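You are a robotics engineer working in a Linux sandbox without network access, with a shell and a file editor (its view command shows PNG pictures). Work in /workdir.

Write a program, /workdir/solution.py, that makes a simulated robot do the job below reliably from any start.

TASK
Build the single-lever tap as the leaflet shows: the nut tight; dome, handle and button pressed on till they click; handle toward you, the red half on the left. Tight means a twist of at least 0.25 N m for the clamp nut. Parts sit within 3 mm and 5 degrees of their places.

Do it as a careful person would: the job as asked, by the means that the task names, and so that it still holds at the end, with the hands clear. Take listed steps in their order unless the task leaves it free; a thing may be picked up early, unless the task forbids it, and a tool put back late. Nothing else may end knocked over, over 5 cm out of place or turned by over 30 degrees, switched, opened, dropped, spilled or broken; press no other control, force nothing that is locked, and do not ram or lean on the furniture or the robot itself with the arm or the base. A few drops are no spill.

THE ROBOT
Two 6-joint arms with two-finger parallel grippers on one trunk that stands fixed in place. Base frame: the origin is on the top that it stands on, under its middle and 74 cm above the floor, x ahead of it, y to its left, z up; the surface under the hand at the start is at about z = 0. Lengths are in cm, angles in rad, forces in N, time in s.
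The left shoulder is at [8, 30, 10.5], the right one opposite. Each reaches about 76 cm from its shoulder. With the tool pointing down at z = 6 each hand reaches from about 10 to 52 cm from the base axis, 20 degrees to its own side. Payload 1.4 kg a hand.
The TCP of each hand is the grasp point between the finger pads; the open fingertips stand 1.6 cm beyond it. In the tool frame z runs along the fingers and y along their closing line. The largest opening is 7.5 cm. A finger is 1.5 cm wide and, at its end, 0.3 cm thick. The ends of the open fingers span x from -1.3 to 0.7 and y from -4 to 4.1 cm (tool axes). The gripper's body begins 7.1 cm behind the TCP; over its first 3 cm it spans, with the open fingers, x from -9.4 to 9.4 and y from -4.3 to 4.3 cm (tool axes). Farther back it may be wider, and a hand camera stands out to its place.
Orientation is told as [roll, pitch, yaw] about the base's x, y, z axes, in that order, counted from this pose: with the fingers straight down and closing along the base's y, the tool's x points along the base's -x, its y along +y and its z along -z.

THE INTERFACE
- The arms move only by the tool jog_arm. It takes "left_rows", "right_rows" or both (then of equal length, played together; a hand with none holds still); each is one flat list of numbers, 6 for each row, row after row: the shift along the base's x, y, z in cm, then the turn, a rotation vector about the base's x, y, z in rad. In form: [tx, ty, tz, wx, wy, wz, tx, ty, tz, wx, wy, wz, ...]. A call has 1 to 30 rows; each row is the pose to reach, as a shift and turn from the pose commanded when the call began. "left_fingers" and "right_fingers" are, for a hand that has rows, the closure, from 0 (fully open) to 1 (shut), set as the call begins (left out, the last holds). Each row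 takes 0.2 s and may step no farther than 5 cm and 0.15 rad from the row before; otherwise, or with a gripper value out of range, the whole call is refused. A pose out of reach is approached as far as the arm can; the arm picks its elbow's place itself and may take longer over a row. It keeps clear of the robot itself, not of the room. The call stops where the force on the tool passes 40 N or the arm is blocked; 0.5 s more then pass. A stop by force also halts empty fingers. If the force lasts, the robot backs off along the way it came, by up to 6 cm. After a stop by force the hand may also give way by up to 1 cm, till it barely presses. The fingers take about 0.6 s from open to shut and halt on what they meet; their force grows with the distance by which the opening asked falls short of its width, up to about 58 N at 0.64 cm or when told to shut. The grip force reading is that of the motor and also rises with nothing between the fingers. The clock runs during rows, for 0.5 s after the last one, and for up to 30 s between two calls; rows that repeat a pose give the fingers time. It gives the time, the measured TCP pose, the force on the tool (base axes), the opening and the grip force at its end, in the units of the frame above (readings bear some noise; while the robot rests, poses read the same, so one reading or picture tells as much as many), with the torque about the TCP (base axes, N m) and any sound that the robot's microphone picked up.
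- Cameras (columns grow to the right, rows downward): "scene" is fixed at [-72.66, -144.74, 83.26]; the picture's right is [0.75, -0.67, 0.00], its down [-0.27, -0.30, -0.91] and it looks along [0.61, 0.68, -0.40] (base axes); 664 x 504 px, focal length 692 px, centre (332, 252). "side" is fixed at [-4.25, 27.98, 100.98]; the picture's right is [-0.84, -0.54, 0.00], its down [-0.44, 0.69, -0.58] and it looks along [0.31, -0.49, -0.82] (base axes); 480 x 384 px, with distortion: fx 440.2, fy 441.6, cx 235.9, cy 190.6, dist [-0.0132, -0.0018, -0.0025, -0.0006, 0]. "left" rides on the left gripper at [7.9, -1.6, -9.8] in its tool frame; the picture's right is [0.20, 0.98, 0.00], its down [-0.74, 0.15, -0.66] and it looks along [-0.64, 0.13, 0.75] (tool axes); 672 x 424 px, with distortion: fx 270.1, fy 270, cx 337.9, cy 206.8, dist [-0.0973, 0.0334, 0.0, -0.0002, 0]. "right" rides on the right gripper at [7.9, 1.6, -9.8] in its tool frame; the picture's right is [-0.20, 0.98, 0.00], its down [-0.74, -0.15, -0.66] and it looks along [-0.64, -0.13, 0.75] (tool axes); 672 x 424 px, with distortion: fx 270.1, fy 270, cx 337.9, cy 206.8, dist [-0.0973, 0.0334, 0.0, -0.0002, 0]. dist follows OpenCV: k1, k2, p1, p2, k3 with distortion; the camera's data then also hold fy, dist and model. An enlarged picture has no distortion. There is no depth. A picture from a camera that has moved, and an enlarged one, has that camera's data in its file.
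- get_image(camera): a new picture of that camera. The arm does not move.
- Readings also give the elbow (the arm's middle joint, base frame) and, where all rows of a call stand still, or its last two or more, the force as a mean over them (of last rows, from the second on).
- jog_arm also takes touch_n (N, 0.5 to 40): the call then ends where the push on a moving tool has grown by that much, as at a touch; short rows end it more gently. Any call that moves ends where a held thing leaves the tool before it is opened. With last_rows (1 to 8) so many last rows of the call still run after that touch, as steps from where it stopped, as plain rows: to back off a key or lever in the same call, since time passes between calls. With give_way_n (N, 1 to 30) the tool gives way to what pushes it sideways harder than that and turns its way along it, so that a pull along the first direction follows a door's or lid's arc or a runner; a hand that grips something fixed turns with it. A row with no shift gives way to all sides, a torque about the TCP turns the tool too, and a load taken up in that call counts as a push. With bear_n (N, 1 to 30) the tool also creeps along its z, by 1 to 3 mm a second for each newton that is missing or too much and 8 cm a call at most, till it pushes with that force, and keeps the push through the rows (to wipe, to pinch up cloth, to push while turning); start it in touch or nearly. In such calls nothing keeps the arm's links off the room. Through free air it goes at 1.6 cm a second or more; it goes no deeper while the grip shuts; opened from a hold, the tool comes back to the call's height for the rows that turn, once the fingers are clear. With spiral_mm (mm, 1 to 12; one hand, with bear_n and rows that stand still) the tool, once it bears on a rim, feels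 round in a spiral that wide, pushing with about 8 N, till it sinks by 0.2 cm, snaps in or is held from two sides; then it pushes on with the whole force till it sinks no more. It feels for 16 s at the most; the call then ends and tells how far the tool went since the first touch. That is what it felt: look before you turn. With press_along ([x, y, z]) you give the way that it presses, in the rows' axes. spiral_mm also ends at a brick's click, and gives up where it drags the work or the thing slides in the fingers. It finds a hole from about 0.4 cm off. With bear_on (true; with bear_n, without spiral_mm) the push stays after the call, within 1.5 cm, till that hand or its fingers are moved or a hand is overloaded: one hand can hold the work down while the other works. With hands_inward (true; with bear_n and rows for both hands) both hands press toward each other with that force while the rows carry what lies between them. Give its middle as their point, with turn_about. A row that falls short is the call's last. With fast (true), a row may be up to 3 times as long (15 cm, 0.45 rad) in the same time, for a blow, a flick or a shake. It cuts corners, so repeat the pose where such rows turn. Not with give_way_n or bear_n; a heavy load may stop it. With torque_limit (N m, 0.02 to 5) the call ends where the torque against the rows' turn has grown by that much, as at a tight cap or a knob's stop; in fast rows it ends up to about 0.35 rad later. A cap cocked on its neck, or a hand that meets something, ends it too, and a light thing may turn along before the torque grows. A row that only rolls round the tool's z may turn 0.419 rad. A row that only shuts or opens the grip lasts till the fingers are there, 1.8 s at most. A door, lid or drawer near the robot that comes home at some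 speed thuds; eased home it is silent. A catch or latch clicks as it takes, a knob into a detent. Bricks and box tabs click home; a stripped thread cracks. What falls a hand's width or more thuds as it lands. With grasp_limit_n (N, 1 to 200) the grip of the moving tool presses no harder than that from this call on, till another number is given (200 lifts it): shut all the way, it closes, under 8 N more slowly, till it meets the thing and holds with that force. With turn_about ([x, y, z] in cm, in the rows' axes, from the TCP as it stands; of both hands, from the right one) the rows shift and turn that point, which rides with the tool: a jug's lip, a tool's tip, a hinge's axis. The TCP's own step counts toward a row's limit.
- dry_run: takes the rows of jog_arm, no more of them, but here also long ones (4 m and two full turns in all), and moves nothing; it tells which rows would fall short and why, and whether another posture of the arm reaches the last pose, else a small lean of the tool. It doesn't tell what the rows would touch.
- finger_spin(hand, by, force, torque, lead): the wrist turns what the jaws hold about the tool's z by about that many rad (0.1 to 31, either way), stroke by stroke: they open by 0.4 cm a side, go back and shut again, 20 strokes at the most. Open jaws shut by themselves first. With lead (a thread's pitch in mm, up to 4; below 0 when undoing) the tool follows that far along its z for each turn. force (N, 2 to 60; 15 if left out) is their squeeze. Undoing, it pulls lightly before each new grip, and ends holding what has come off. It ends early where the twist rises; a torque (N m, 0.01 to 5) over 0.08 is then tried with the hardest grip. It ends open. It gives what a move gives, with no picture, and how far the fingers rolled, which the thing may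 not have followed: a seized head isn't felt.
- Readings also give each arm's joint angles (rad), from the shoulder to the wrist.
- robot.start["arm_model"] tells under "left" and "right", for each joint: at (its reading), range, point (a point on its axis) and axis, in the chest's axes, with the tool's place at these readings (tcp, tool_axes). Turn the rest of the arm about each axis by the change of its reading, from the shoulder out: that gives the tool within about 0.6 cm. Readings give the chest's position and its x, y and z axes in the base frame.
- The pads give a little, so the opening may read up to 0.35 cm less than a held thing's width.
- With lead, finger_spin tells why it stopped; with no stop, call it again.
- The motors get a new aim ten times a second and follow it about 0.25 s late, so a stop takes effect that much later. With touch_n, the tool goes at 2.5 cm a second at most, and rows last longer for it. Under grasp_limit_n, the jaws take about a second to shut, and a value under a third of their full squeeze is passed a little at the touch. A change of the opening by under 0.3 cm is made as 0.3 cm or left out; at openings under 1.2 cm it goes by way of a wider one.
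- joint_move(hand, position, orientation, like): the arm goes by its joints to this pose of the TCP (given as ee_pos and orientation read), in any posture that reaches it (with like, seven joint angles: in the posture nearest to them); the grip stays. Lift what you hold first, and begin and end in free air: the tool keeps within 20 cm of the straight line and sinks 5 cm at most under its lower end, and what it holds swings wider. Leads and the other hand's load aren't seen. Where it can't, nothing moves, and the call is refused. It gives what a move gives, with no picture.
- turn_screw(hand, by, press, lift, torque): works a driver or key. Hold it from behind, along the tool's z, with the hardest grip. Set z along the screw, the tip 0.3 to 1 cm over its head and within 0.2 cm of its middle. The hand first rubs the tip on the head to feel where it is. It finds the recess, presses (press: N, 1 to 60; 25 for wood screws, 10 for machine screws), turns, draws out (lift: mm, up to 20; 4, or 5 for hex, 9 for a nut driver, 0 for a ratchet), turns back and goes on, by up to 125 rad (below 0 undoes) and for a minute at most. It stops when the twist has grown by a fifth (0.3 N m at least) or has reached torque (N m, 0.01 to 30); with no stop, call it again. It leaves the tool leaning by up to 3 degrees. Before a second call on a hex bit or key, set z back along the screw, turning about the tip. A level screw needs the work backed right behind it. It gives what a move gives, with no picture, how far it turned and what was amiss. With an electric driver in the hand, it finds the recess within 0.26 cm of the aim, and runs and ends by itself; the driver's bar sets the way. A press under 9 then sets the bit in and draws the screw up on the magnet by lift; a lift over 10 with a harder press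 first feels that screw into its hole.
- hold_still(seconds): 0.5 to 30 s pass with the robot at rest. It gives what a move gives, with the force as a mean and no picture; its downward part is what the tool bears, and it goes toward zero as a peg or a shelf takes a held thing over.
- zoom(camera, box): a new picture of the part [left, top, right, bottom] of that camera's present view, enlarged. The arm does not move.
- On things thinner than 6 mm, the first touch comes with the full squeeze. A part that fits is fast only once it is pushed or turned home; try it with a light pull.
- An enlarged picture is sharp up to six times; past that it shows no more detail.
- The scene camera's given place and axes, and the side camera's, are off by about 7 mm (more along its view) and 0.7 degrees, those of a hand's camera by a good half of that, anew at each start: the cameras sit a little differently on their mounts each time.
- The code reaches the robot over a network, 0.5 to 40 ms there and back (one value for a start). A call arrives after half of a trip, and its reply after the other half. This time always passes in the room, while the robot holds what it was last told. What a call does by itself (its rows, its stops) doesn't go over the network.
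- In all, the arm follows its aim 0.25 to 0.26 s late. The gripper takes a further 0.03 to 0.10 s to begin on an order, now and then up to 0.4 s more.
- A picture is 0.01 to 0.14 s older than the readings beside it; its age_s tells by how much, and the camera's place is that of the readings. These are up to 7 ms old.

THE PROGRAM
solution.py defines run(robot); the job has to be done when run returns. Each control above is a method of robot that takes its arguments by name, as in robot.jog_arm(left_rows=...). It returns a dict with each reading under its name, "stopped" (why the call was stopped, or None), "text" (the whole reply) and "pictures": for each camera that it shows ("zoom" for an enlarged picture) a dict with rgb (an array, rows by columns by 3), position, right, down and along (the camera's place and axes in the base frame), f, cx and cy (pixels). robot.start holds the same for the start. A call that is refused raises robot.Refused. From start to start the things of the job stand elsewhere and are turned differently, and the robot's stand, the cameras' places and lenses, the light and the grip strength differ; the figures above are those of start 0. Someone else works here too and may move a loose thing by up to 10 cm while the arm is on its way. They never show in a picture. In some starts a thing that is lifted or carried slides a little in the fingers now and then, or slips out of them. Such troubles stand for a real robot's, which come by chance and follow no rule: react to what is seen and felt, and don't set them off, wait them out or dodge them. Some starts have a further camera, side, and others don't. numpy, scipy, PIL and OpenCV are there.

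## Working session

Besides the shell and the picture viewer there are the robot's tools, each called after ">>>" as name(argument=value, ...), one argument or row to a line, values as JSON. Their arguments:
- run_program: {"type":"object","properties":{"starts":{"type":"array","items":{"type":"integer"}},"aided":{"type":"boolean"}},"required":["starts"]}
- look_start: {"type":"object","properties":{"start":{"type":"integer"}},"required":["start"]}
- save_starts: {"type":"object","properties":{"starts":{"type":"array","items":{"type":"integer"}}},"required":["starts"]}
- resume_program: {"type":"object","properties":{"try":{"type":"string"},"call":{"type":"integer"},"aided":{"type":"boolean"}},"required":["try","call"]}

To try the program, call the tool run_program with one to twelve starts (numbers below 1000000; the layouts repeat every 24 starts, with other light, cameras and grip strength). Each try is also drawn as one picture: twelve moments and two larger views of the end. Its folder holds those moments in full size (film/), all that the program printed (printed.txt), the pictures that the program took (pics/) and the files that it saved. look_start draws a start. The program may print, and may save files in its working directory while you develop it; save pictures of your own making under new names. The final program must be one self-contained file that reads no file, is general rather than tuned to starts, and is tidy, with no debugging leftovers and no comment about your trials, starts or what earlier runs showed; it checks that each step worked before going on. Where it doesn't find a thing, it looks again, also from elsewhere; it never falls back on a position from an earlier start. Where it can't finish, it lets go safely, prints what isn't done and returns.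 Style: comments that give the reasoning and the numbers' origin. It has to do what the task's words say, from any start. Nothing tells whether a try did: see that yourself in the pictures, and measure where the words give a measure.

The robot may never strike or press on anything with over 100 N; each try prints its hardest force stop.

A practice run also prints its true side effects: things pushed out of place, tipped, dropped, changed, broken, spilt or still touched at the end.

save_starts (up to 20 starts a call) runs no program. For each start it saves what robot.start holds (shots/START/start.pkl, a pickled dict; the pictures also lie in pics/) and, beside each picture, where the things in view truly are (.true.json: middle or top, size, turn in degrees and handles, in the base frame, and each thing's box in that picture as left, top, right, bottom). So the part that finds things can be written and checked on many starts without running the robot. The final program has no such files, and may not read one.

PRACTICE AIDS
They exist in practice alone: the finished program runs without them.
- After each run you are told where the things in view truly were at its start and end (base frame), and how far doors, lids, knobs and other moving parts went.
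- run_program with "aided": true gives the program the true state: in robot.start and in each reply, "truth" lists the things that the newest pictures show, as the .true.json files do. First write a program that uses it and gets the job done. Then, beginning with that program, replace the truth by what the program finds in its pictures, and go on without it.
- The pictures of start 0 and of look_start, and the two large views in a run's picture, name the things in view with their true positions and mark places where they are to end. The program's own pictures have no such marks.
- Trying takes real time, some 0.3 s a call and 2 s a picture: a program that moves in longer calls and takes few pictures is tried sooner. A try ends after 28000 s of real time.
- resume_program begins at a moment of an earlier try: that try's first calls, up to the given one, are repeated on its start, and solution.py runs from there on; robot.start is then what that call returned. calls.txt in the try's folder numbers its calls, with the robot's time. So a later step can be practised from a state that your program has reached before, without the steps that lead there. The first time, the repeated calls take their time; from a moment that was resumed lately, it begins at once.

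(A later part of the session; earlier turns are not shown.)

>>> run_program(
  starts=[4008,4009,4010,4011,4012,4013,4014,4015,4016,4017,4018,4019],
)

```text
start 4008: the program ran to its end; ended at 1041 s after 558 calls; force stops 0; side effects: none; picture: runs/044_start4008/film.png
truly, at the start (base frame, cm): base ring middle [28.4, -24.1, 0.6], turned -95.0 degrees; glide ring middle [18.0, 5.1, 1.8], turned -12.0 degrees; tap spout middle [48.3, 15.0, 2.0], turned 94.0 degrees; glide ring middle [16.1, -3.7, 1.8], turned -12.0 degrees; tap cartridge middle [57.5, -49.3, 3.0], turned 61.0 degrees; clamp nut middle [22.6, -35.9, 1.3], turned -31.0 degrees; dome cover middle [25.8, -64.2, 1.8], turned 6.0 degrees; tap handle middle [27.0, -46.1, 1.7], turned 131.0 degrees; red and blue button middle [41.3, -34.2, 0.5], turned -99.0 degrees; single-lever tap leaflet middle [60.0, -20.2, 13.3], turned -88.0 degrees; peg board middle [41.2, 4.9, 2.9], turned -96.0 degrees; ribbed board middle [17.0, 0.7, 0.8], turned -102.0 degrees
truly, at the end (base frame, cm): base ring middle [37.0, -25.5, 2.3], turned -82.0 degrees; glide ring middle [37.0, -25.5, 3.1], turned -136.0 degrees; tap spout middle [29.4, -25.5, 7.7], turned -90.0 degrees; glide ring middle [37.0, -25.5, 8.3], turned -150.0 degrees; tap cartridge middle [36.8, -25.5, 11.0], turned -90.0 degrees; clamp nut middle [37.0, -25.5, 10.5], turned -72.0 degrees; dome cover middle [37.0, -25.5, 10.4], turned 83.0 degrees; tap handle middle [33.8, -25.5, 14.4], turned -90.0 degrees; red and blue button middle [36.9, -25.5, 15.2], turned -91.0 degrees
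spout: stopped in row 7 (right hand): the held thing left the tool; the commanded pose is now the measured one
nut: stopped in row 6 (right hand): the held thing left the tool; the commanded pose is now the measured one
handle: the fingers didn't shut on the handle
The tap is built.

start 4009: the program ran to its end; ended at 832 s after 455 calls; force stops 0; side effects: none; picture: runs/044_start4009/film.png
truly, at the start (base frame, cm): base ring middle [22.2, 22.4, 0.6], turned -46.0 degrees; glide ring middle [24.4, 47.5, 1.8], turned -25.0 degrees; tap spout middle [48.9, 24.3, 2.6], turned 6.0 degrees; glide ring middle [20.6, 39.4, 1.8], turned -25.0 degrees; tap cartridge middle [47.5, -21.3, 3.0], turned 175.0 degrees; clamp nut middle [49.7, -0.3, 1.3], turned 81.0 degrees; dome cover middle [16.2, -2.0, 1.8], turned 102.0 degrees; tap handle middle [39.4, -5.4, 1.7], turned -14.0 degrees; red and blue button middle [44.6, 16.9, 0.5], turned 9.0 degrees; peg board middle [47.7, 47.8, 2.9], turned -102.0 degrees; ribbed board middle [22.5, 43.5, 0.8], turned -115.0 degrees; single-lever tap leaflet middle [65.8, 13.1, 13.3], turned -90.0 degrees
truly, at the end (base frame, cm): base ring middle [37.0, 14.5, 2.3], turned -15.0 degrees; glide ring middle [37.0, 14.5, 3.1], turned -52.0 degrees; tap spout middle [29.4, 14.5, 7.7], turned -90.0 degrees; glide ring middle [37.0, 14.5, 8.3], turned -22.0 degrees; tap cartridge middle [36.8, 14.5, 11.0], turned -90.0 degrees; clamp nut middle [37.0, 14.5, 10.5], turned 64.0 degrees; dome cover middle [37.0, 14.5, 10.4], turned 143.0 degrees; tap handle middle [33.8, 14.5, 14.4], turned -90.0 degrees; red and blue button middle [36.9, 14.5, 15.2], turned -90.0 degrees; ribbed board middle [22.5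, 43.5, 0.8], turned -115.0 degrees; peg board middle [47.7, 47.8, 2.9], turned -102.0 degrees
The tap is built.

start 4010: the program ran to its end; ended at 892 s after 501 calls; force stops 0; side effects: none; picture: runs/044_start4010/film.png
truly, at the start (base frame, cm): base ring middle [25.0, 32.8, 0.6], turned -165.0 degrees; glide ring middle [50.7, 51.9, 1.8], turned -25.0 degrees; tap spout middle [64.7, 36.3, 5.8], turned 145.0 degrees; glide ring middle [46.8, 43.8, 1.8], turned -25.0 degrees; tap cartridge middle [30.0, -9.3, 3.0], turned 42.0 degrees; clamp nut middle [38.3, 8.0, 1.3], turned -78.0 degrees; dome cover middle [21.2, 16.6, 1.8], turned 29.0 degrees; tap handle middle [50.3, 21.9, 1.7], turned -174.0 degrees; red and blue button middle [24.0, -0.9, 0.5], turned -22.0 degrees; ribbed board middle [48.7, 47.8, 0.8], turned -115.0 degrees; peg board middle [64.1, 35.4, 2.9], turned -125.0 degrees; single-lever tap leaflet middle [56.2, 0.8, 13.3], turned -137.0 degrees
truly, at the end (base frame, cm): base ring middle [36.4, 19.4, 2.3], turned 106.0 degrees; glide ring middle [36.4, 19.5, 8.3], turned -60.0 degrees; tap spout middle [31.0, 24.8, 7.7], turned -135.0 degrees; glide ring middle [36.4, 19.4, 3.1], turned -45.0 degrees; tap cartridge middle [36.2, 19.6, 11.0], turned -135.0 degrees; clamp nut middle [36.4, 19.4, 10.5], turned -80.0 degrees; dome cover middle [36.4, 19.4, 10.4], turned 26.0 degrees; tap handle middle [34.2, 21.7, 14.4], turned -136.0 degrees; red and blue button middle [36.3, 19.5, 15.2], turned -135.0 degrees; ribbed board middle [48.7, 47.8, 0.8], turned -115.0 degrees; single-lever tap leaflet middle [56.2, 0.8, 13.3], turned -137.0 degrees
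base ring: the base ring isn't where it was
The tap is built.

start 4011: the program ran to its end; ended at 1000 s after 559 calls; force stops 0; side effects: none; picture: runs/044_start4011/film.png
truly, at the start (base frame, cm): base ring middle [34.1, 34.5, 0.6], turned 62.0 degrees; glide ring middle [57.6, 48.4, 1.8], turned -39.0 degrees; tap spout middle [64.4, 37.4, 5.8], turned 142.0 degrees; glide ring middle [52.0, 41.4, 1.8], turned -39.0 degrees; tap cartridge middle [43.8, 15.3, 3.0], turned 77.0 degrees; clamp nut middle [16.3, -5.4, 1.3], turned 47.0 degrees; dome cover middle [26.8, 27.0, 1.8], turned 170.0 degrees; tap handle middle [24.8, 6.1, 1.7], turned -155.0 degrees; red and blue button middle [16.7, 11.0, 0.5], turned -135.0 degrees; ribbed board middle [54.8, 44.9, 0.8], turned -129.0 degrees; peg board middle [63.7, 36.5, 2.9], turned -128.0 degrees; single-lever tap leaflet middle [52.3, -1.5, 13.3], turned -132.0 degrees
truly, at the end (base frame, cm): base ring middle [36.4, 19.4, 2.3], turned 45.0 degrees; glide ring middle [36.4, 19.5, 8.3], turned -62.0 degrees; tap spout middle [31.2, 25.0, 7.7], turned -137.0 degrees; glide ring middle [36.4, 19.5, 3.1], turned -33.0 degrees; tap cartridge middle [36.3, 19.6, 11.0], turned -136.0 degrees; clamp nut middle [36.4, 19.4, 10.5], turned 88.0 degrees; dome cover middle [36.4, 19.4, 10.4], turned -172.0 degrees; tap handle middle [34.2, 21.7, 14.4], turned -136.0 degrees; red and blue button middle [36.4, 19.5, 15.2], turned -136.0 degrees; single-lever tap leaflet middle [52.3, -1.5, 13.3], turned -132.0 degrees
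cartridge: stopped in row 7 (left hand): the held thing left the tool; the commanded pose is now the measured one
The tap is built.

start 4012: the program ran to its end; ended at 860 s after 478 calls; force stops 0; side effects: none; picture: runs/044_start4012/film.png
truly, at the start (base frame, cm): base ring middle [41.0, 35.4, 0.6], turned -45.0 degrees; glide ring middle [46.5, 56.2, 1.8], turned -31.0 degrees; tap spout middle [40.4, 33.7, 2.3], turned 143.0 degrees; glide ring middle [41.8, 48.4, 1.8], turned -31.0 degrees; tap cartridge middle [49.2, 19.5, 3.0], turned 69.0 degrees; clamp nut middle [19.5, 12.8, 1.3], turned -163.0 degrees; dome cover middle [26.1, -1.1, 1.8], turned 112.0 degrees; tap handle middle [42.1, 10.0, 1.7], turned -43.0 degrees; red and blue button middle [32.2, 10.1, 0.5], turned -65.0 degrees; peg board middle [62.6, 35.7, 2.9], turned -135.0 degrees; ribbed board middle [44.1, 52.3, 0.8], turned -121.0 degrees; single-lever tap leaflet middle [50.9, -5.2, 13.3], turned -136.0 degrees
truly, at the end (base frame, cm): base ring middle [36.4, 19.4, 2.3], turned -75.0 degrees; glide ring middle [36.4, 19.5, 8.3], turned -60.0 degrees; tap spout middle [31.0, 24.8, 7.7], turned -135.0 degrees; glide ring middle [36.5, 19.4, 3.1], turned -45.0 degrees; tap cartridge middle [36.2, 19.6, 11.0], turned -135.0 degrees; clamp nut middle [36.4, 19.4, 10.5], turned -157.0 degrees; dome cover middle [36.4, 19.4, 10.4], turned 164.0 degrees; tap handle middle [34.2, 21.7, 14.4], turned -135.0 degrees; red and blue button middle [36.4, 19.5, 15.2], turned -133.0 degrees; single-lever tap leaflet middle [50.9, -5.2, 13.3], turned -136.0 degrees; ribbed board middle [44.1, 52.3, 0.8], turned -121.0 degrees
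The tap is built.

start 4013: the program ran to its end; ended at 880 s after 487 calls; force stops 0; side effects: none; picture: runs/044_start4013/film.png
truly, at the start (base frame, cm): base ring middle [25.4, -7.8, 0.6], turned -132.0 degrees; glide ring middle [18.1, 22.8, 1.8], turned -8.0 degrees; tap spout middle [55.9, 37.5, 2.0], turned 167.0 degrees; glide ring middle [16.8, 13.9, 1.8], turned -8.0 degrees; tap cartridge middle [37.3, -36.0, 3.0], turned 142.0 degrees; clamp nut middle [32.6, -22.1, 1.3], turned -57.0 degrees; dome cover middle [44.7, -20.9, 1.8], turned -33.0 degrees; tap handle middle [48.5, 5.2, 1.7], turned -58.0 degrees; red and blue button middle [31.3, -15.9, 0.5], turned -98.0 degrees; peg board middle [50.2, 25.4, 2.9], turned -90.0 degrees; ribbed board middle [17.5, 18.4, 0.8], turned -98.0 degrees; single-lever tap leaflet middle [66.4, -7.6, 13.3], turned -91.0 degrees
truly, at the end (base frame, cm): base ring middle [37.0, -5.5, 2.3], turned -135.0 degrees; glide ring middle [37.0, -5.5, 8.3], turned -68.0 degrees; tap spout middle [29.4, -5.5, 7.7], turned -90.0 degrees; glide ring middle [37.0, -5.4, 3.1], turned -38.0 degrees; tap cartridge middle [36.8, -5.5, 11.0], turned -91.0 degrees; clamp nut middle [37.0, -5.5, 10.5], turned -60.0 degrees; dome cover middle [37.0, -5.5, 10.4], turned -6.0 degrees; tap handle middle [33.8, -5.5, 14.4], turned -91.0 degrees; red and blue button middle [36.9, -5.5, 15.2], turned -90.0 degrees; ribbed board middle [17.5, 18.4, 0.8], turned -98.0 degrees
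The tap is built.

start 4014: the program ran to its end; ended at 792 s after 444 calls; force stops 0; side effects: none; picture: runs/044_start4014/film.png
truly, at the start (base frame, cm): base ring middle [26.6, 37.3, 0.6], turned 148.0 degrees; glide ring middle [33.1, 58.0, 1.8], turned -6.0 degrees; tap spout middle [21.1, 57.1, 2.6], turned -178.0 degrees; glide ring middle [32.1, 49.0, 1.8], turned -6.0 degrees; tap cartridge middle [14.4, 1.3, 3.0], turned 159.0 degrees; clamp nut middle [25.7, 19.0, 1.3], turned -61.0 degrees; dome cover middle [30.1, -10.7, 1.8], turned -155.0 degrees; tap handle middle [47.5, 21.8, 1.7], turned -73.0 degrees; red and blue button middle [41.6, -7.2, 0.5], turned 12.0 degrees; peg board middle [44.0, 54.5, 2.9], turned -90.0 degrees; ribbed board middle [32.6, 53.5, 0.8], turned -96.0 degrees; single-lever tap leaflet middle [66.2, 12.8, 13.3], turned -91.0 degrees
truly, at the end (base frame, cm): base ring middle [36.9, 24.5, 2.3], turned 120.0 degrees; glide ring middle [36.9, 24.5, 8.3], turned -23.0 degrees; tap spout middle [29.4, 24.5, 7.7], turned -90.0 degrees; glide ring middle [37.0, 24.5, 3.1], turned -44.0 degrees; tap cartridge middle [36.8, 24.5, 11.0], turned -89.0 degrees; clamp nut middle [37.0, 24.5, 10.5], turned -17.0 degrees; dome cover middle [37.0, 24.5, 10.4], turned -112.0 degrees; tap handle middle [33.8, 24.5, 14.4], turned -90.0 degrees; red and blue button middle [36.9, 24.5, 15.2], turned -89.0 degrees; ribbed board middle [32.6, 53.5, 0.8], turned -96.0 degrees; peg board middle [44.0, 54.5, 2.9], turned -90.0 degrees
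handle: the handle isn't where it was
The tap is built.

start 4015: the program ran to its end; ended at 895 s after 507 calls; force stops 0; side effects: none; picture: runs/044_start4015/film.png
truly, at the start (base frame, cm): base ring middle [2.3, -15.7, 0.6], turned -159.0 degrees; glide ring middle [11.8, -3.2, 1.8], turned 53.0 degrees; tap spout middle [23.8, -27.0, 2.6], turned -112.0 degrees; glide ring middle [19.1, -8.6, 1.8], turned 53.0 degrees; tap cartridge middle [50.5, -28.1, 3.0], turned -65.0 degrees; clamp nut middle [39.9, -43.7, 1.3], turned -60.0 degrees; dome cover middle [66.8, -51.8, 1.8], turned -165.0 degrees; tap handle middle [46.2, -58.3, 1.7], turned -59.0 degrees; red and blue button middle [42.0, -32.4, 0.5], turned 75.0 degrees; single-lever tap leaflet middle [55.9, -10.9, 13.3], turned -39.0 degrees; peg board middle [20.8, 6.0, 2.9], turned -45.0 degrees; ribbed board middle [15.5, -5.9, 0.8], turned -37.0 degrees
truly, at the end (base frame, cm): base ring middle [37.1, -20.1, 2.3], turned 172.0 degrees; glide ring middle [37.1, -20.1, 8.4], turned 127.0 degrees; tap spout middle [31.7, -25.5, 7.7], turned -45.0 degrees; glide ring middle [37.1, -20.1, 3.1], turned 8.0 degrees; tap cartridge middle [36.9, -20.3, 11.0], turned -45.0 degrees; clamp nut middle [37.1, -20.2, 10.5], turned -58.0 degrees; dome cover middle [37.1, -20.2, 10.4], turned -133.0 degrees; tap handle middle [34.9, -22.4, 14.4], turned -44.0 degrees; red and blue button middle [37.1, -20.2, 15.2], turned -44.0 degrees; peg board middle [20.8, 6.0, 2.9], turned -45.0 degrees; ribbed board middle [15.5, -5.9, 0.8], turned -37.0 degrees
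dome: stopped in row 5 (right hand): the arm was blocked; the commanded pose is now the measured one
The tap is built.

start 4016: the program ran to its end; ended at 881 s after 504 calls; force stops 0; side effects: none; picture: runs/044_start4016/film.png
truly, at the start (base frame, cm): base ring middle [52.1, 20.3, 0.6], turned 135.0 degrees; glide ring middle [38.5, 51.0, 1.8], turned -16.0 degrees; tap spout middle [65.6, 30.3, 2.6], turned -61.0 degrees; glide ring middle [36.0, 42.4, 1.8], turned -16.0 degrees; tap cartridge middle [25.8, 5.4, 3.0], turned 69.0 degrees; clamp nut middle [43.3, 14.4, 1.3], turned 148.0 degrees; dome cover middle [15.8, 13.6, 1.8], turned 6.0 degrees; tap handle middle [38.5, 30.3, 1.7], turned -41.0 degrees; red and blue button middle [18.1, -7.2, 0.5], turned -168.0 degrees; ribbed board middle [37.3, 46.7, 0.8], turned -106.0 degrees; peg board middle [65.7, 34.7, 2.9], turned -128.0 degrees; single-lever tap leaflet middle [54.0, -1.5, 13.3], turned -136.0 degrees
truly, at the end (base frame, cm): base ring middle [36.4, 19.5, 2.3], turned 150.0 degrees; glide ring middle [36.4, 19.5, 8.3], turned -60.0 degrees; tap spout middle [31.0, 24.8, 7.7], turned -134.0 degrees; glide ring middle [36.4, 19.4, 3.1], turned -31.0 degrees; tap cartridge middle [36.3, 19.6, 11.0], turned -135.0 degrees; clamp nut middle [36.4, 19.4, 10.5], turned -176.0 degrees; dome cover middle [36.4, 19.4, 10.4], turned 7.0 degrees; tap handle middle [34.2, 21.7, 14.4], turned -135.0 degrees; red and blue button middle [36.4, 19.5, 15.2], turned -135.0 degrees; ribbed board middle [37.3, 46.7, 0.8], turned -106.0 degrees; single-lever tap leaflet middle [54.0, -1.5, 13.3], turned -136.0 degrees
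The tap is built.

start 4017: the program ran to its end; ended at 828 s after 479 calls; force stops 0; side effects: none; picture: runs/044_start4017/film.png
truly, at the start (base frame, cm): base ring middle [46.7, 13.2, 0.6], turned -161.0 degrees; glide ring middle [41.0, 53.4, 1.8], turned -12.0 degrees; tap spout middle [55.7, 31.9, 5.8], turned 152.0 degrees; glide ring middle [39.0, 44.6, 1.8], turned -12.0 degrees; tap cartridge middle [22.3, 28.7, 3.0], turned 20.0 degrees; clamp nut middle [22.6, -4.4, 1.3], turned -67.0 degrees; dome cover middle [35.4, -0.6, 1.8], turned 173.0 degrees; tap handle middle [27.7, 8.6, 1.7], turned 68.0 degrees; red and blue button middle [41.0, 7.1, 0.5], turned -89.0 degrees; ribbed board middle [40.0, 49.0, 0.8], turned -102.0 degrees; single-lever tap leaflet middle [60.5, 1.7, 13.3], turned -135.0 degrees; peg board middle [55.2, 30.9, 2.9], turned -118.0 degrees
truly, at the end (base frame, cm): base ring middle [36.4, 19.4, 2.3], turned -170.0 degrees; glide ring middle [36.4, 19.4, 8.4], turned -53.0 degrees; tap spout middle [31.0, 24.8, 7.7], turned -135.0 degrees; glide ring middle [36.4, 19.4, 3.1], turned -49.0 degrees; tap cartridge middle [36.3, 19.6, 11.0], turned -135.0 degrees; clamp nut middle [36.4, 19.4, 10.5], turned 21.0 degrees; dome cover middle [36.4, 19.4, 10.4], turned -151.0 degrees; tap handle middle [34.2, 21.7, 14.4], turned -136.0 degrees; red and blue button middle [36.4, 19.5, 15.2], turned -135.0 degrees; ribbed board middle [40.0, 49.0, 0.8], turned -102.0 degrees
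nut: the nut isn't where it was
The tap is built.

start 4018: the program ran to its end; ended at 764 s after 454 calls; force stops 0; side effects: none; picture: runs/044_start4018/film.png
truly, at the start (base frame, cm): base ring middle [18.5, 9.9, 0.6], turned 125.0 degrees; glide ring middle [28.7, 19.2, 1.8], turned 1.0 degrees; tap spout middle [48.9, 29.4, 3.2], turned -121.0 degrees; glide ring middle [28.8, 10.2, 1.8], turned 1.0 degrees; tap cartridge middle [23.2, -31.2, 3.0], turned 135.0 degrees; clamp nut middle [53.5, -35.9, 1.3], turned -8.0 degrees; dome cover middle [34.7, -31.1, 1.8], turned 92.0 degrees; tap handle middle [45.1, -14.5, 1.7], turned -17.0 degrees; red and blue button middle [28.2, -14.8, 0.5], turned -109.0 degrees; peg board middle [42.3, 31.6, 2.9], turned -105.0 degrees; ribbed board middle [28.7, 14.7, 0.8], turned -89.0 degrees; single-lever tap leaflet middle [63.3, -4.2, 13.3], turned -85.0 degrees
truly, at the end (base frame, cm): base ring middle [36.9, -5.5, 2.3], turned 98.0 degrees; glide ring middle [37.0, -5.4, 8.4], turned -14.0 degrees; tap spout middle [29.4, -5.5, 7.7], turned -90.0 degrees; glide ring middle [37.1, -5.5, 3.1], turned 15.0 degrees; tap cartridge middle [36.8, -5.5, 11.0], turned -90.0 degrees; clamp nut middle [37.0, -5.5, 10.5], turned 26.0 degrees; dome cover middle [37.0, -5.5, 10.5], turned 83.0 degrees; tap handle middle [33.8, -5.6, 14.4], turned -90.0 degrees; red and blue button middle [36.9, -5.5, 15.2], turned -90.0 degrees; peg board middle [42.3, 31.6, 2.9], turned -105.0 degrees; ribbed board middle [28.7, 14.7, 0.8], turned -89.0 degrees
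dome: the dome isn't where it was
The tap is built.

start 4019: the program ran to its end; ended at 985 s after 529 calls; force stops 0; side effects: none; picture: runs/044_start4019/film.png
truly, at the start (base frame, cm): base ring middle [33.1, 23.6, 0.6], turned -166.0 degrees; glide ring middle [23.4, 9.3, 1.8], turned -3.0 degrees; tap spout middle [45.3, 9.1, 5.8], turned -180.0 degrees; glide ring middle [22.9, 0.3, 1.8], turned -3.0 degrees; tap cartridge middle [24.1, -11.1, 3.0], turned -106.0 degrees; clamp nut middle [17.3, -20.9, 1.3], turned 121.0 degrees; dome cover middle [35.3, -47.1, 1.8], turned 104.0 degrees; tap handle middle [36.4, -32.2, 1.7], turned -29.0 degrees; red and blue button middle [25.3, -30.8, 0.5], turned -167.0 degrees; single-lever tap leaflet middle [58.7, -26.6, 13.3], turned -96.0 degrees; peg board middle [45.3, 8.0, 2.9], turned -90.0 degrees; ribbed board middle [23.1, 4.8, 0.8], turned -93.0 degrees
truly, at the end (base frame, cm): base ring middle [37.0, -15.5, 2.3], turned 150.0 degrees; glide ring middle [37.0, -15.5, 8.4], turned -7.0 degrees; tap spout middle [29.4, -15.4, 7.7], turned -90.0 degrees; glide ring middle [37.0, -15.5, 3.1], turned 7.0 degrees; tap cartridge middle [36.8, -15.4, 11.0], turned -90.0 degrees; clamp nut middle [37.0, -15.5, 10.5], turned 132.0 degrees; dome cover middle [37.0, -15.5, 10.4], turned 159.0 degrees; tap handle middle [33.8, -15.4, 14.4], turned -90.0 degrees; red and blue button middle [36.9, -15.4, 15.2], turned -90.0 degrees
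handle: stopped in row 7 (right hand): the held thing left the tool; the commanded pose is now the measured one
The tap is built.
```

View /workdir/runs/044_start4015/film.png

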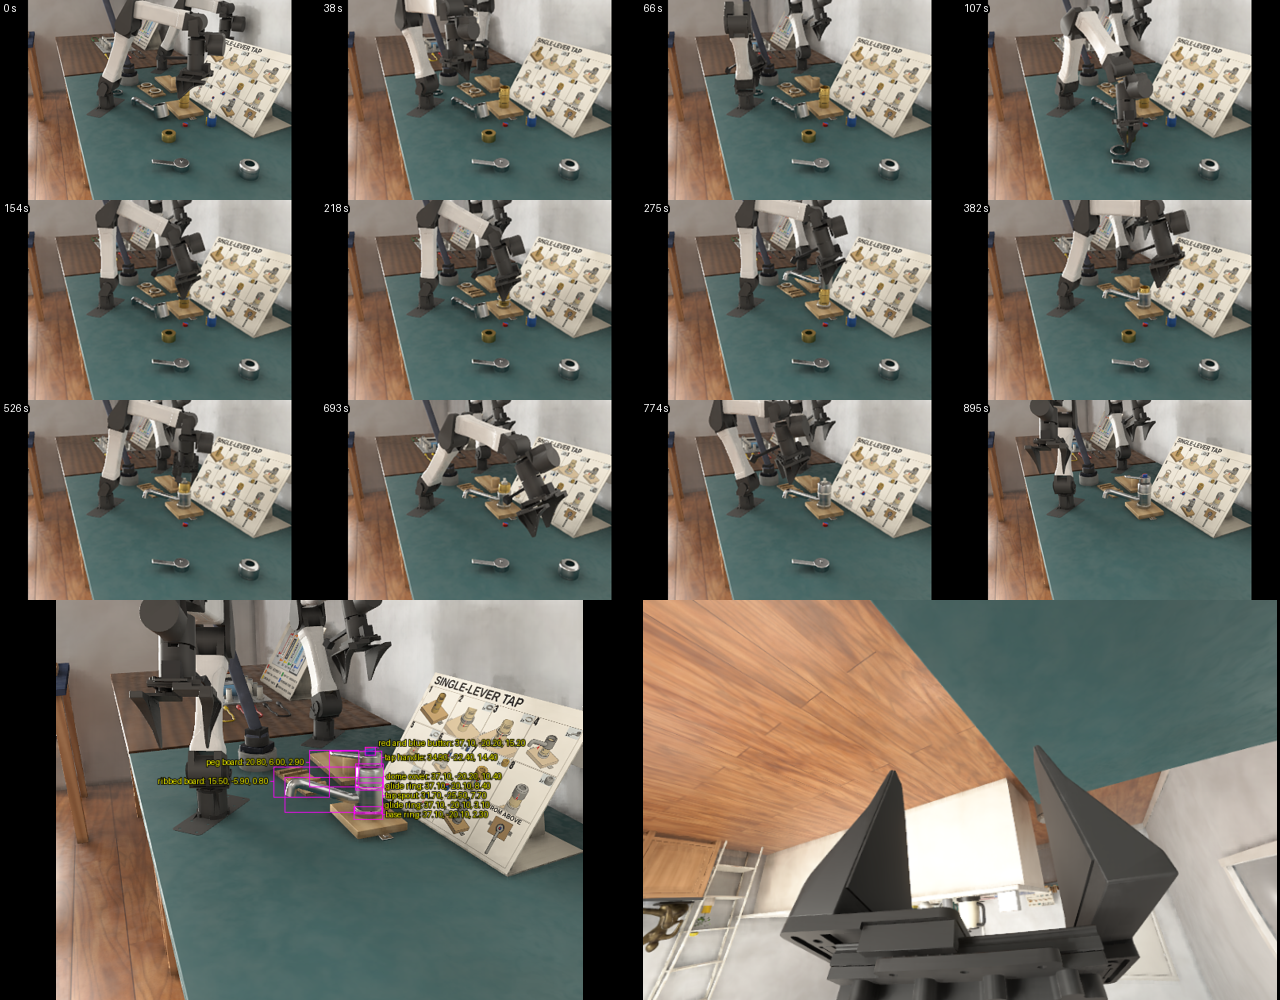

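```bash
cd /workdir && cat src/l_fit.py && grep -n "finger_spin" runs/044_start4015/calls.txt | cut -c1-400
```

```text
# ------------------------------------------------------------ work on the tap
class Fitting:
    """Leads a held part along the tap's axis. Heights are those of its underside over the table."""

    def __init__(self, cell, step, plan):
        self.cell, self.step, self.arm, self.target = cell, step, plan.arm, plan.target
        self.clicks, self.unseen, self.aside = cell.clicks, 0, np.zeros(3)

    def goal(self, z, turn=0.0):
        return self.cell.tap @ flat_pose(0, 0, z - self.target[2, 3], turn) @ shifted(self.target, self.aside)

    def tool_at(self, z, turn=0.0):
        return self.goal(z, turn) @ inv(self.arm.in_hand)

    @property
    def height(self):
        return self.arm.held_pose[2, 3]

    def cost_at(self, tool, opening):
        return pose_cost(self.arm, [tool], hand_balls(opening), self.cell.space(self.arm))

    def see(self):
        """One picture shows both the part and the tap, so the arm's errors drop out between them."""
        rise, radius = (0.3, 5.3) if self.step.kind == "spout" else (-0.5, 4.5)
        view = self.arm.look(self.cell.tap[:3, 3] + (self.height + rise) * UP, radius)
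        tap = self.cell.tap_shapes()[0], self.cell.tap
        self.unseen = 0 if self.cell.measure_held(self.arm, view, [tap]) else self.unseen + 1
        if self.unseen == 2:
            raise Setback(f"the {self.step.kind} doesn't show between the fingers")
        self.cell.measure_tap(self.arm, view)

    def play(self, heights, forces=0.0, turns=0.0, tremor=0.8):
        """Plays rows of heights, downward forces and turns; gives the height at which the part ends."""
        commands = [self.arm.angles(self.tool_at(z, turn), force)
                    for z, force, turn in np.broadcast(heights, forces, turns)]
        self.arm.tremble(commands + commands[-1:] * 2, tremor, 4)
        return self.height

    def align(self, z, tolerance):
        """Brings the part onto the axis at a height. The fits have 0.8 to 1 mm of play."""
        for _ in range(5):
            off = gap(self.arm.held_pose, self.goal(z))
            if norm(off[:2]) < tolerance and abs(off[2]) < 0.2 and norm(off[3:5]) < 0.012 and abs(off[5]) < 0.02:
                return
            self.arm.steady(self.tool_at(z))
            self.arm.take_up_load()
            self.see()

    def approach(self):
        """Carries the part over the tap, as high as the arm can, till the camera has shown where it is."""
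        top, entry = stack_top(self.cell), self.step.part.entry
        for above in (4, 3, 2.2, 1.5):
            if self.arm.reach(self.tool_at(top + above))[1] > 0.04:
                break
        travel(self.arm, self.tool_at(top + above))
        look_in_hand(self.cell, self.arm)
        # The board's edges in a wider picture tell how the tap is turned.
        self.cell.measure_tap(self.arm, self.arm.look(self.cell.tap[:3, 3] + (self.height - top / 2) * UP, 10))
        self.arm.steady(self.tool_at(top + 1.5))
        self.arm.take_up_load()
        self.see()
        way = np.array([self.tool_at(z) for z in (max(self.step.seat, LOWEST), entry)])
        if not np.isfinite(self.cost_at(way, self.arm.held_width + 0.8)).all():
            raise Setback(f"the {self.step.kind} has slid too far in the fingers")
        if top > entry + 0.1:
            self.align(top + 0.5, 0.15)

    def slide_on(self, edge):
        """Feels the part over an edge with 4 N and leads it down; where it hangs, it is aligned anew.

        A picture tells least about distance, so later tries are a little nearer to the camera or farther.
        """
        halt = self.step.halt
        to_camera = unit((inv(self.cell.tap) @ self.arm.true_pose() @ self.arm.mount)[:3, 3] * (1, 1, 0))
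        for miss in (0, 0, 0.18, -0.18, 0, 0.33, -0.33):
            self.aside = miss * to_camera
            self.align(edge + 0.4, 0.07)
            z = self.play(np.r_[np.linspace(self.height, edge - 0.1, 5), [edge - 0.1] * 6],
                          np.r_[[0] * 5, 1, 2, 3, 4, 4, 4])
            while halt + 0.1 < z < edge - 0.35:
                # A stretch of 1.5 cm can't press harder than about 10 N.
                edge, z = z, self.play(np.linspace(z, max(z - 1.5, halt), 5))
            # The joints' friction may leave the hand 0.3 cm over its aim.
            if z < halt + 0.35:
                return
            self.see()
            edge = self.height
        raise Setback(f"the {self.step.kind} doesn't slide on")

    def press(self):
        """Pushes harder till the click is heard. Without one, a pull of 5 N tells whether the part holds."""
        step = self.step
        try:
            # The arm stops by itself at 40 N.
            for force in np.linspace(0.6 * step.part.click, min(1.3 * step.part.click + 10, 36), 5):
                self.play([step.halt] * 3, force, tremor=0.5)
                if self.cell.clicks > self.clicks:
                    break
            pressed = self.play(step.seat, np.linspace(force, 0, 4), tremor=0.5)
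        finally:
            step.secured = self.cell.clicks > self.clicks
        if not step.secured:
            step.secured = self.play(step.seat, [-2, -5, -5, -5], tremor=0.5) < pressed + 0.45
            self.play(step.seat, [0, 3, 3, 0], tremor=0.5)

    def stroke(self, z, turn, end, twists):
        """Turns the nut clockwise till `end` or till it is tight; gives where it ended, and whether tight.

        The joints' friction shows in the twist, so only what it has beyond its usual value counts.
        Tight is then 0.45 N m, well over the 0.25 asked for, or a lasting 0.3 where the pads slip.
        """
        beyond = [0.0] * 3
        while turn > end:
            # Near the end the twist grows by 2.3 N m a radian.
            start, turn = turn, max(turn - (0.24 if beyond[-1] < 0.18 else 0.07), end)
            self.play(z, 4.0, [(start + turn) / 2, turn], tremor=0)
            twists.append(self.arm.reading("wrist_torque")[2])
            beyond.append(twists[-1] - np.clip(np.median(twists), 0, 0.3))
            if min(beyond[-2:]) > 0.45 or np.median(beyond[-4:]) > 0.3:
                return turn, True
            if norm(gap(self.arm.held_pose, self.goal(z))[:2]) > 0.6:
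                # Slipping pads walk off the nut sideways, so they need a new grip.
                return turn, sorted(beyond[-6:])[-2] > 0.3
        return turn, False

    def tighten(self):
        """Screws the nut down stroke by stroke. It is tight when two grips in a row find it so."""
        step, arm = self.step, self.arm
        z, wide = (step.seat + step.halt) / 2, step.part.width + LETTING_GO
        turns = np.arange(-11, 12) * 0.2
        barred = turns[self.cost_at(np.array([self.tool_at(z, turn) for turn in turns]), wide) > 2]
        end, start = barred[barred < -0.5].max(initial=-2.2) + 0.2, barred[barred > 0.5].min(initial=2.2) - 0.2
        turn, twists, was_tight, turned = 0.0, [], False, 0.0
        # The thread takes three turns, and its start may be up to one turn away.
        while turned < 6 * 2 * math.pi:
            before = turn
            turn, tight = self.stroke(z, turn, end, twists)
            self.play(z, 0.0, [turn], tremor=0)
            if tight and was_tight:
                step.secured = True
                return
            was_tight, turned = tight, turned + before - turn
            arm.set_opening(wide)
            back = min(start, max(end + 1.2, 0.4)) if tight else start
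            self.play(z, 0.0, np.linspace(turn, back, int(abs(back - turn) / 0.12) + 3), tremor=0.6)
            turn = back
            arm.set_opening(0)
            if abs(arm.opening - arm.held_width) > 0.4:
                raise Setback("the fingers didn't shut on the nut")
        raise Setback("the nut doesn't get tight")

    def finish(self):
        """Brings home a part that has slid on, and lets go of it."""
        step = self.step
        if step.kind == "nut":
            self.tighten()
        elif step.part.click:
            self.press()
        elif step.halt <= step.seat:
            self.play(step.halt, [2, 4, 6, 6, 6, 3, 0])
        let_go(self.cell, self.arm, step.home(yaw_of(self.target)))

    def swivel(self):
        turn = wrap(yaw_of(inv(self.goal(self.height)) @ self.arm.held_pose))
        self.play(self.height, 0.0, np.r_[np.linspace(turn, 0, int(abs(turn) / 0.05) + 2), [0] * 4])
        let_go(self.cell, self.arm, self.target)
```

```bash
cd /workdir && head -c 1500 runs/044_start4015/calls.txt; echo; grep -n -i "block" runs/044_start4015/calls.txt | cut -c1-500; cat runs/044_start4015/printed.txt; ls runs/044_start4015 | head
```

```text
1 3.0 s jog_arm
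2 6.0 s jog_arm
3 6.0 s get_image
4 6.2 s zoom
5 6.4 s zoom
6 7.7 s zoom
7 7.9 s zoom
8 8.6 s get_image
9 9.6 s zoom
10 9.7 s zoom
11 10.0 s zoom
12 10.2 s zoom
13 10.2 s zoom
14 10.4 s zoom
15 10.5 s zoom
16 10.8 s zoom
17 12.9 s jog_arm
18 12.9 s get_image
19 14.0 s zoom
20 14.2 s zoom
21 14.5 s zoom
22 14.7 s zoom
23 14.9 s zoom
24 15.1 s zoom
25 17.0 s jog_arm
26 17.0 s get_image
27 17.6 s zoom
28 17.8 s zoom
29 17.9 s zoom
30 18.2 s zoom
31 18.4 s zoom
32 18.6 s zoom
33 18.9 s zoom
34 19.0 s zoom
35 23.0 s jog_arm
36 23.1 s get_image
37 23.6 s zoom
38 23.8 s zoom
39 26.2 s jog_arm
40 26.2 s get_image
41 31.3 s jog_arm
42 31.3 s get_image
43 35.3 s jog_arm
44 35.3 s get_image
45 38.3 s jog_arm
46 38.3 s get_image
47 42.6 s jog_arm
48 42.6 s get_image
49 43.1 s zoom
50 43.4 s zoom
51 53.1 s jog_arm
52 60.4 s jog_arm
53 63.0 s jog_arm
54 63.0 s zoom
55 66.2 s jog_arm
56 68.8 s jog_arm
57 71.3 s jog_arm
58 74.6 s jog_arm
59 76.1 s jog_arm
60 79.9 s jog_arm
61 79.9 s zoom
62 88.7 s jog_arm
63 89.9 s jog_arm
64 89.9 s zoom
65 93.1 s jog_arm
66 95.6 s jog_arm
67 98.5 s jog_arm
68 101.2 s jog_arm
69 104.0 s jog_arm
70 106.7 s jog_arm
71 108.2 s jog_arm
72 110.1 s jog_arm
73 112.4 s jog_arm
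74 112.4 s get_image
75 113.0 s zoom
76 113.1 s zoom
77 113.2 s zoom
78 115.4 s jog_arm
79 117.9 s jog_arm
80 117.9 s zoom
81 121.2 s jog_arm
82 124.5 s jog_arm
83 126.0 s jog_arm
84 129.8 s jog_arm
85 129.8 s zoom
86 133.2 s jog_arm
87 133.2 s zoom
88 133.3 s zoom
89 136.6 s j
dome: stopped in row 5 (right hand): the arm was blocked; the commanded pose is now the measured one
The tap is built.
calls.txt
film
film.png
pics
printed.txt
solution.py
```

```bash
cd /workdir && cat src/f_arm.py
```

```text
# -------------------------------------------------------------------- the arms
class Setback(Exception):
    """A step went wrong in a way that a fresh look and another try may mend."""


# The motors act as springs (N m a radian): their readings against the force, on pressing the table.
STIFFNESS = np.array([80.0, 80.0, 80.0, 10.0, 10.0, 10.0])
# A tremor of about twice each joint's friction (rad) lets the joints come to rest on their aim.
TREMOR = np.array([0.011, 0.012, 0.012, 0.02, 0.014, 0.016])
FULL_OPENING = 7.5
# Only the spout is heavy enough to bend the arm much: its weight (N) and centre, by the joints' wind-up.
SPOUT_WEIGHT, SPOUT_CENTRE = 4.0, (5.4, 0, 4.2)


class Calibration:
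    """A Kalman filter for how far each hand truly lies from its readings, and for the tap's place.

    For each arm: 6 joint offsets, 4 sags under its own weight, a lasting error of the camera's
    mount (6), an error that holds only near the present posture (6), and a shift (3) and a tilt (2)
    of the whole arm. Their means and deviations come from pictures of things at known places.
    """
    SIZE = 27
    LOCAL = np.array([0.07] * 3 + [0.004] * 3)

    def __init__(self):
        mean = np.r_[np.zeros(6), 1e-3, 1e-3, 6e-3, 9e-3, np.zeros(16), -0.017]
        deviation = np.r_[0.008, 0.008, 0.012, 0.05, 0.03, 0.04, 5e-4, 1e-3, 4e-3, 3e-3,
                          [0.06] * 3, [0.005] * 3, self.LOCAL, [0.15] * 3, 0.004, 0.005]
        self.x = np.r_[mean, mean, 0, 0, 0]
        self.P = np.diag(np.r_[deviation, deviation, 1, 1, 1] ** 2)

    def tap_pose(self, x=None):
        px, py, yaw = (self.x if x is None else x)[-3:]
        return flat_pose(px, py, 0, yaw)

    def set_tap(self, arm, T):
        """Enters the tap where an arm sees it, so that its place shares that arm's errors."""
        share = -self.sensitivity(arm, T, False)[[0, 1, 5], :-3]
        self.x[-3:] = T[0, 3], T[1, 3], yaw_of(T)
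        self.P[-3:, :-3] = share @ self.P[:-3, :-3]
        self.P[:-3, -3:] = self.P[-3:, :-3].T
        self.P[-3:, -3:] = self.P[-3:, :-3] @ share.T + np.diag([0.3, 0.3, 0.02]) ** 2

    def fade(self, arm, moved):
        """The local error is forgotten as the joints move on; any move may take up some play."""
        keep, part = 0.85 * math.exp(-moved / 0.4), slice(arm.offset + 16, arm.offset + 22)
        self.x[part] *= keep
        self.P[part] *= keep
        self.P[:, part] *= keep
        self.P[part, part] += np.diag(self.LOCAL ** 2) * (1 - keep ** 2)

    def sensitivity(self, arm, T, on_tap):
        """How the pose that a thing at T seems to have changes with each number of the filter."""
        q, J = arm.read_angles(), np.zeros((6, len(self.x)))
        now, in_tap = arm.true_pose(q), inv(self.tap_pose()) @ T
        for k in [*range(arm.offset, arm.offset + self.SIZE), *((-3, -2, -1) if on_tap else ())]:
            x = self.x.copy()
            x[k] += 1e-6
            J[:, k] = gap(now @ inv(arm.true_pose(q, x)) @ (self.tap_pose(x) @ in_tap if on_tap else T), T) / 1e-6
        return J

    def update(self, J, S, seen, covariance):
        """Takes in a fit that began with covariance S, moved by `seen` and ended with `covariance`."""
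        gain = self.P @ J.T @ np.linalg.inv(S)
        self.x += gain @ seen
        self.P -= gain @ (S - covariance) @ gain.T
        self.P = (self.P + self.P.T) / 2


class Arm:
    """One arm. Its methods take and give true poses; the calibration turns them into commands."""

    def __init__(self, cell, name):
        self.cell, self.name, start = cell, name, cell.robot.start
        self.side = 1 if name == "left" else -1
        self.offset = Calibration.SIZE * (name == "right")
        self.kin = Kinematics(start["arm_model"][name], np.array(start["chest position"]))
        # Here the readings give the tool's place rightly, however wrongly they give its turn.
        self.home_place = np.append(self.kin.base + (33.8, 0), 11.7)
        self.home = self.kin.inverse(tool_pose(self.home_place))[0]
        self.home_torques = self.kin.weight_torques(self.home)
        self.lens, self.gains = start["pictures"][name], np.ones(3, np.float32)
        self.held, self.held_width, self.held_score, self.load = None, 0.0, 0.0, 0.0
        self.in_hand = self.as_gripped = np.eye(4)
        self.take_up_load()
        # The camera's place in tool axes as described; fit_mount corrects it.
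        s = self.side
        axes = np.array([[0.203 * s, 0.979, 0], [-0.738, 0.153 * s, -0.657], [-0.643, 0.133 * s, 0.754]])
        self.mount = pose(Rotation.from_matrix(axes.T).as_matrix(), (7.9, -1.63 * s, -9.77))

    # ---- readings
    def reading(self, key):
        return self.cell.readings[f"{self.name}_{key}"]

    def read_pose(self):
        return pose(Rotation.from_euler("xyz", self.reading("orientation")).as_matrix() @ TOOL_DOWN,
                    self.reading("ee_pos"))

    def read_angles(self):
        return self.kin.inverse(self.read_pose())[0]

    @property
    def opening(self):
        return self.reading("opening")

    @property
    def held_pose(self):
        return self.true_pose() @ self.in_hand

    def load_torques(self, q):
        """What the load asks of each joint at the angles (..., 6)."""
        T = self.kin.forward(q[..., None, :] + 1e-5 * np.eye(7, 6))
        energy = self.load / 100 * T[..., 2, :] @ self.in_hand @ (*SPOUT_CENTRE, 1)
        return (energy[..., 6:] - energy[..., :6]) / 1e-5

    def command(self, q):
        """The pose to be sent for joint angles (..., 6): it winds the joints up to bear the load."""
        limits = self.kin.limits + (0.005, -0.005)
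        return self.kin.forward(np.clip(q - self.load_torques(q) / STIFFNESS, *limits.T))

    def errors(self, q=None, x=None):
        """The error of the whole arm in base axes, the joints' offsets at the angles q or else at home,
        and the error left in tool axes."""
        x = (self.cell.calibration.x if x is None else x)[self.offset:self.offset + Calibration.SIZE]
        sags, tilt = np.r_[0, x[6:10], 0], rot([*x[25:], 0])
        offsets = x[:6] + sags * self.home_torques
        whole = pose(tilt, self.home_place + x[22:25] - tilt @ self.kin.forward(self.home + offsets)[:3, 3])
        if q is not None:
            offsets = x[:6] + sags * (self.kin.weight_torques(q) + (self.load and self.load_torques(q)))
        return whole, offsets, nudged(np.eye(4), x[10:16] + x[16:22])

    def true_pose(self, q=None, x=None):
        q = self.read_angles() if q is None else q
        whole, offsets, rest = self.errors(q, x)
        return whole @ self.kin.forward(q + offsets) @ rest

    def chain(self, q):
        """Kinematics.chain for joint readings (..., 6), true to a few mm."""
        whole, offsets, _ = self.errors()
        T, points = self.kin.chain(q + offsets)
        return whole @ T, apply(whole, points)

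    def reach(self, T):
        """The reverse of `chain`: joint readings for poses (..., 4, 4), and their least distance from a limit."""
        whole, offsets, _ = self.errors()
        return self.kin.inverse(inv(whole) @ T, offsets)

    def angles(self, T, force=0.0):
        """The joint command that brings the tool truly to T, and presses straight down there."""
        whole, offsets, rest = self.errors(self.reach(T)[0])
        q = self.kin.inverse(inv(whole) @ T @ inv(rest), offsets)[0]
        if force:
            # The push acts along the axis of the held part, or else through the tool point.
            lever = np.zeros(3) if self.held is None else T[:3, :3] @ self.in_hand[:3, 3] / 100
            J = self.kin.jacobian(q)
            q = q + (J[:3].T @ (-force * UP) / 100 + J[3:].T @ np.cross(lever, -force * UP)) / STIFFNESS
        return q

    # ---- moves
    def run(self, commands, opening=None):
        """Plays joint commands as rows; tells whether it got through them, for a row that is out of
        reach ends a call. Any stop, by force or for a lost part, is a setback."""
        poses, before = [self.sent], self.read_angles()
        for T in self.command(np.array(commands)):
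            last, d = poses[-1], gap(T, poses[-1])
            count = math.ceil(max(norm(d[:3]) / 4.8, norm(d[3:]) / 0.14, 1e-9))
            poses += [nudged(last, d * k / count) for k in range(1, count + 1)]
        poses, through = poses[1:], True
        fingers = {} if opening is None else {f"{self.name}_fingers": float(np.clip(1 - opening / FULL_OPENING, 0, 1))}
        while poses and through:
            now, poses = poses[:30], poses[30:]
            rows = np.concatenate([gap(T, self.sent) for T in now]).tolist()
            reply = self.cell.call("jog_arm", **{f"{self.name}_rows": rows}, **fingers)
            through = not reply["stopped"] and "out of reach" not in reply["text"]
            self.aim, self.sent = commands[-1], now[-1]
        if not through:
            self.take_up_load()
        self.cell.calibration.fade(self, norm(self.read_angles() - before))
        if reply["stopped"]:
            raise Setback(reply["stopped"])
        return through

    def tremble(self, commands, strength, fading):
        """Plays joint commands with a tremor that fades over the last rows. Its offsets swap their
        sign each row, and are so combined that the tool point hardly moves."""
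        signs = np.array(list(itertools.product((1, -1), repeat=6))) * TREMOR
        quiet = signs[np.linalg.norm(signs @ self.kin.jacobian(commands[-1])[:3].T, axis=1).argmin()]
        left = np.arange(len(commands))[::-1]
        self.run(commands + np.outer(strength * np.minimum(left / fading, 1) * (-1) ** left, quiet))

    def line_commands(self, T, speed):
        start = self.true_pose(self.aim)
        d = gap(T, start)
        # 0.2 s a row; a turn counts as the way of a point 15 cm off.
        count = math.ceil(max(norm(d[:3]), 15 * norm(d[3:])) / (0.2 * speed) + 0.5)
        return [self.angles(nudged(start, d * t)) for t in eased(count)]

    def line(self, T, speed=5.0):
        self.tremble(self.line_commands(T, speed), 0.7, 2)

    def steady(self, T, speed=4.0):
        """Goes straight to T and comes to rest there in spite of friction; gives how far it is off."""
        commands = self.line_commands(T, speed)
        self.tremble(commands + commands[-1:] * 9, 1.0, 9)
        return gap(self.true_pose(), T)

    def take_up_load(self):
        """In free air, what a tremor leaves of the way is sag: from now on the commands make up for it."""
        self.aim = self.read_angles()
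        self.sent = self.command(self.aim)

    def settle(self, T, tolerance):
        for attempt in range(3):
            off = self.steady(T)
            if norm(off[:3]) < tolerance and norm(off[3:]) < tolerance / 10:
                return
            if attempt and norm(off[:3]) > 1.0:
                raise Setback("the hand doesn't get to its place")
            self.take_up_load()

    def set_opening(self, opening):
        self.run([self.aim] * 4, opening)

    def set_load(self, load):
        """Takes a weight onto the arm, or leaves it to what the part stands on."""
        if load != self.load:
            self.load = load
            self.run([self.aim] * 2)

    # ---- pictures
    def look(self, at=None, radius=None):
        """A picture of the hand's camera: all of it, or enlarged round a ball at `at`."""
        T = self.true_pose()
        if at is None:
            picture = self.cell.call("get_image", camera=self.name)["pictures"][self.name]
        else:
            box = zoom_box(self.lens, apply(inv(T @ self.mount), at), radius)
            picture = self.cell.call("zoom", camera=self.name, box=box)["pictures"]["zoom"]
        view = View(picture, T @ self.mount)
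        view.gains = self.gains
        other = self.cell.other(self)
        # Of the arm itself only the hand and the foot can get into the picture.
        rods = MAST + arm_rods(other, other.read_angles()) + arm_rods(self, self.read_angles())[:1]
        robot = Shape(*(rod(a, b, r + 1) for a, b, r in rods),
                      *(moved(piece, other.true_pose()) for piece in hand_pieces(other.opening, 1)))
        view.blockers = [(Shape(*hand_pieces(self.opening, 0.12)), inv(self.mount)), (robot, inv(view.T))]
        return view

    def fit_mount(self, picture):
        """Finds the camera's place and its colour cast from the fingers that it sees; gives the fit's score."""
        view = View(picture, self.mount)
        fingers = Shape(*(finger(self.opening, side, count=6) for side in (1, -1)))
        fingers.creased[:] = False
        best = Fit(np.eye(4))
        for depth in (0, -0.4, 0.4, -0.8, 0.8):
            T = best_slide(view, fingers, pose(p=depth * self.mount[:3, 2]), 20).T
            fit = refine([view], fingers, T, spread(0.35, 0.004), (6, 4, 3, 2, 2), prior=np.eye(4))
            best = max(best, fit, key=lambda f: f.score)
        # The fingers are grey; to a camera without a cast they show 2 % more green than red or blue.
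        grey = np.median(view.sample(view.project(fingers.surface_points(0.4)[0])), axis=0)
        self.gains = np.float32((0.98, 1, 0.98)) * grey[1] / grey
        if best.score > 0.6:
            self.mount = inv(best.T) @ self.mount
        return best.score


def eased(count):
    """Shares of a way for `count` rows, with a gentle start and end."""
    pace = np.minimum(np.minimum(np.arange(1, count + 1), np.arange(count, 0, -1)) / 2.5, 1)
    return np.cumsum(pace) / pace.sum()


def zoom_box(lens, C, radius):
    """The part of a camera's picture that holds a ball at C (camera axes); six times is its limit."""
    height, width = lens["rgb"].shape[:2]
    x = C[:2] / max(C[2], 1.0)
    k1, k2 = (0, 0) if lens.get("dist") is None else lens["dist"][:2]
    r2 = min(x @ x, 1.5)
    uv = np.array([lens["cx"], lens["cy"]]) + lens["f"] * x * (1 + k1 * r2 + k2 * r2 * r2)
    half = np.clip(lens["f"] * radius / max(C[2], 1.0), height / 12, height / 2 - 1) * np.array([width / height, 1])
    uv = np.clip(uv, half, (width, height) - half)
    return np.r_[uv - half, uv + half].tolist()
```

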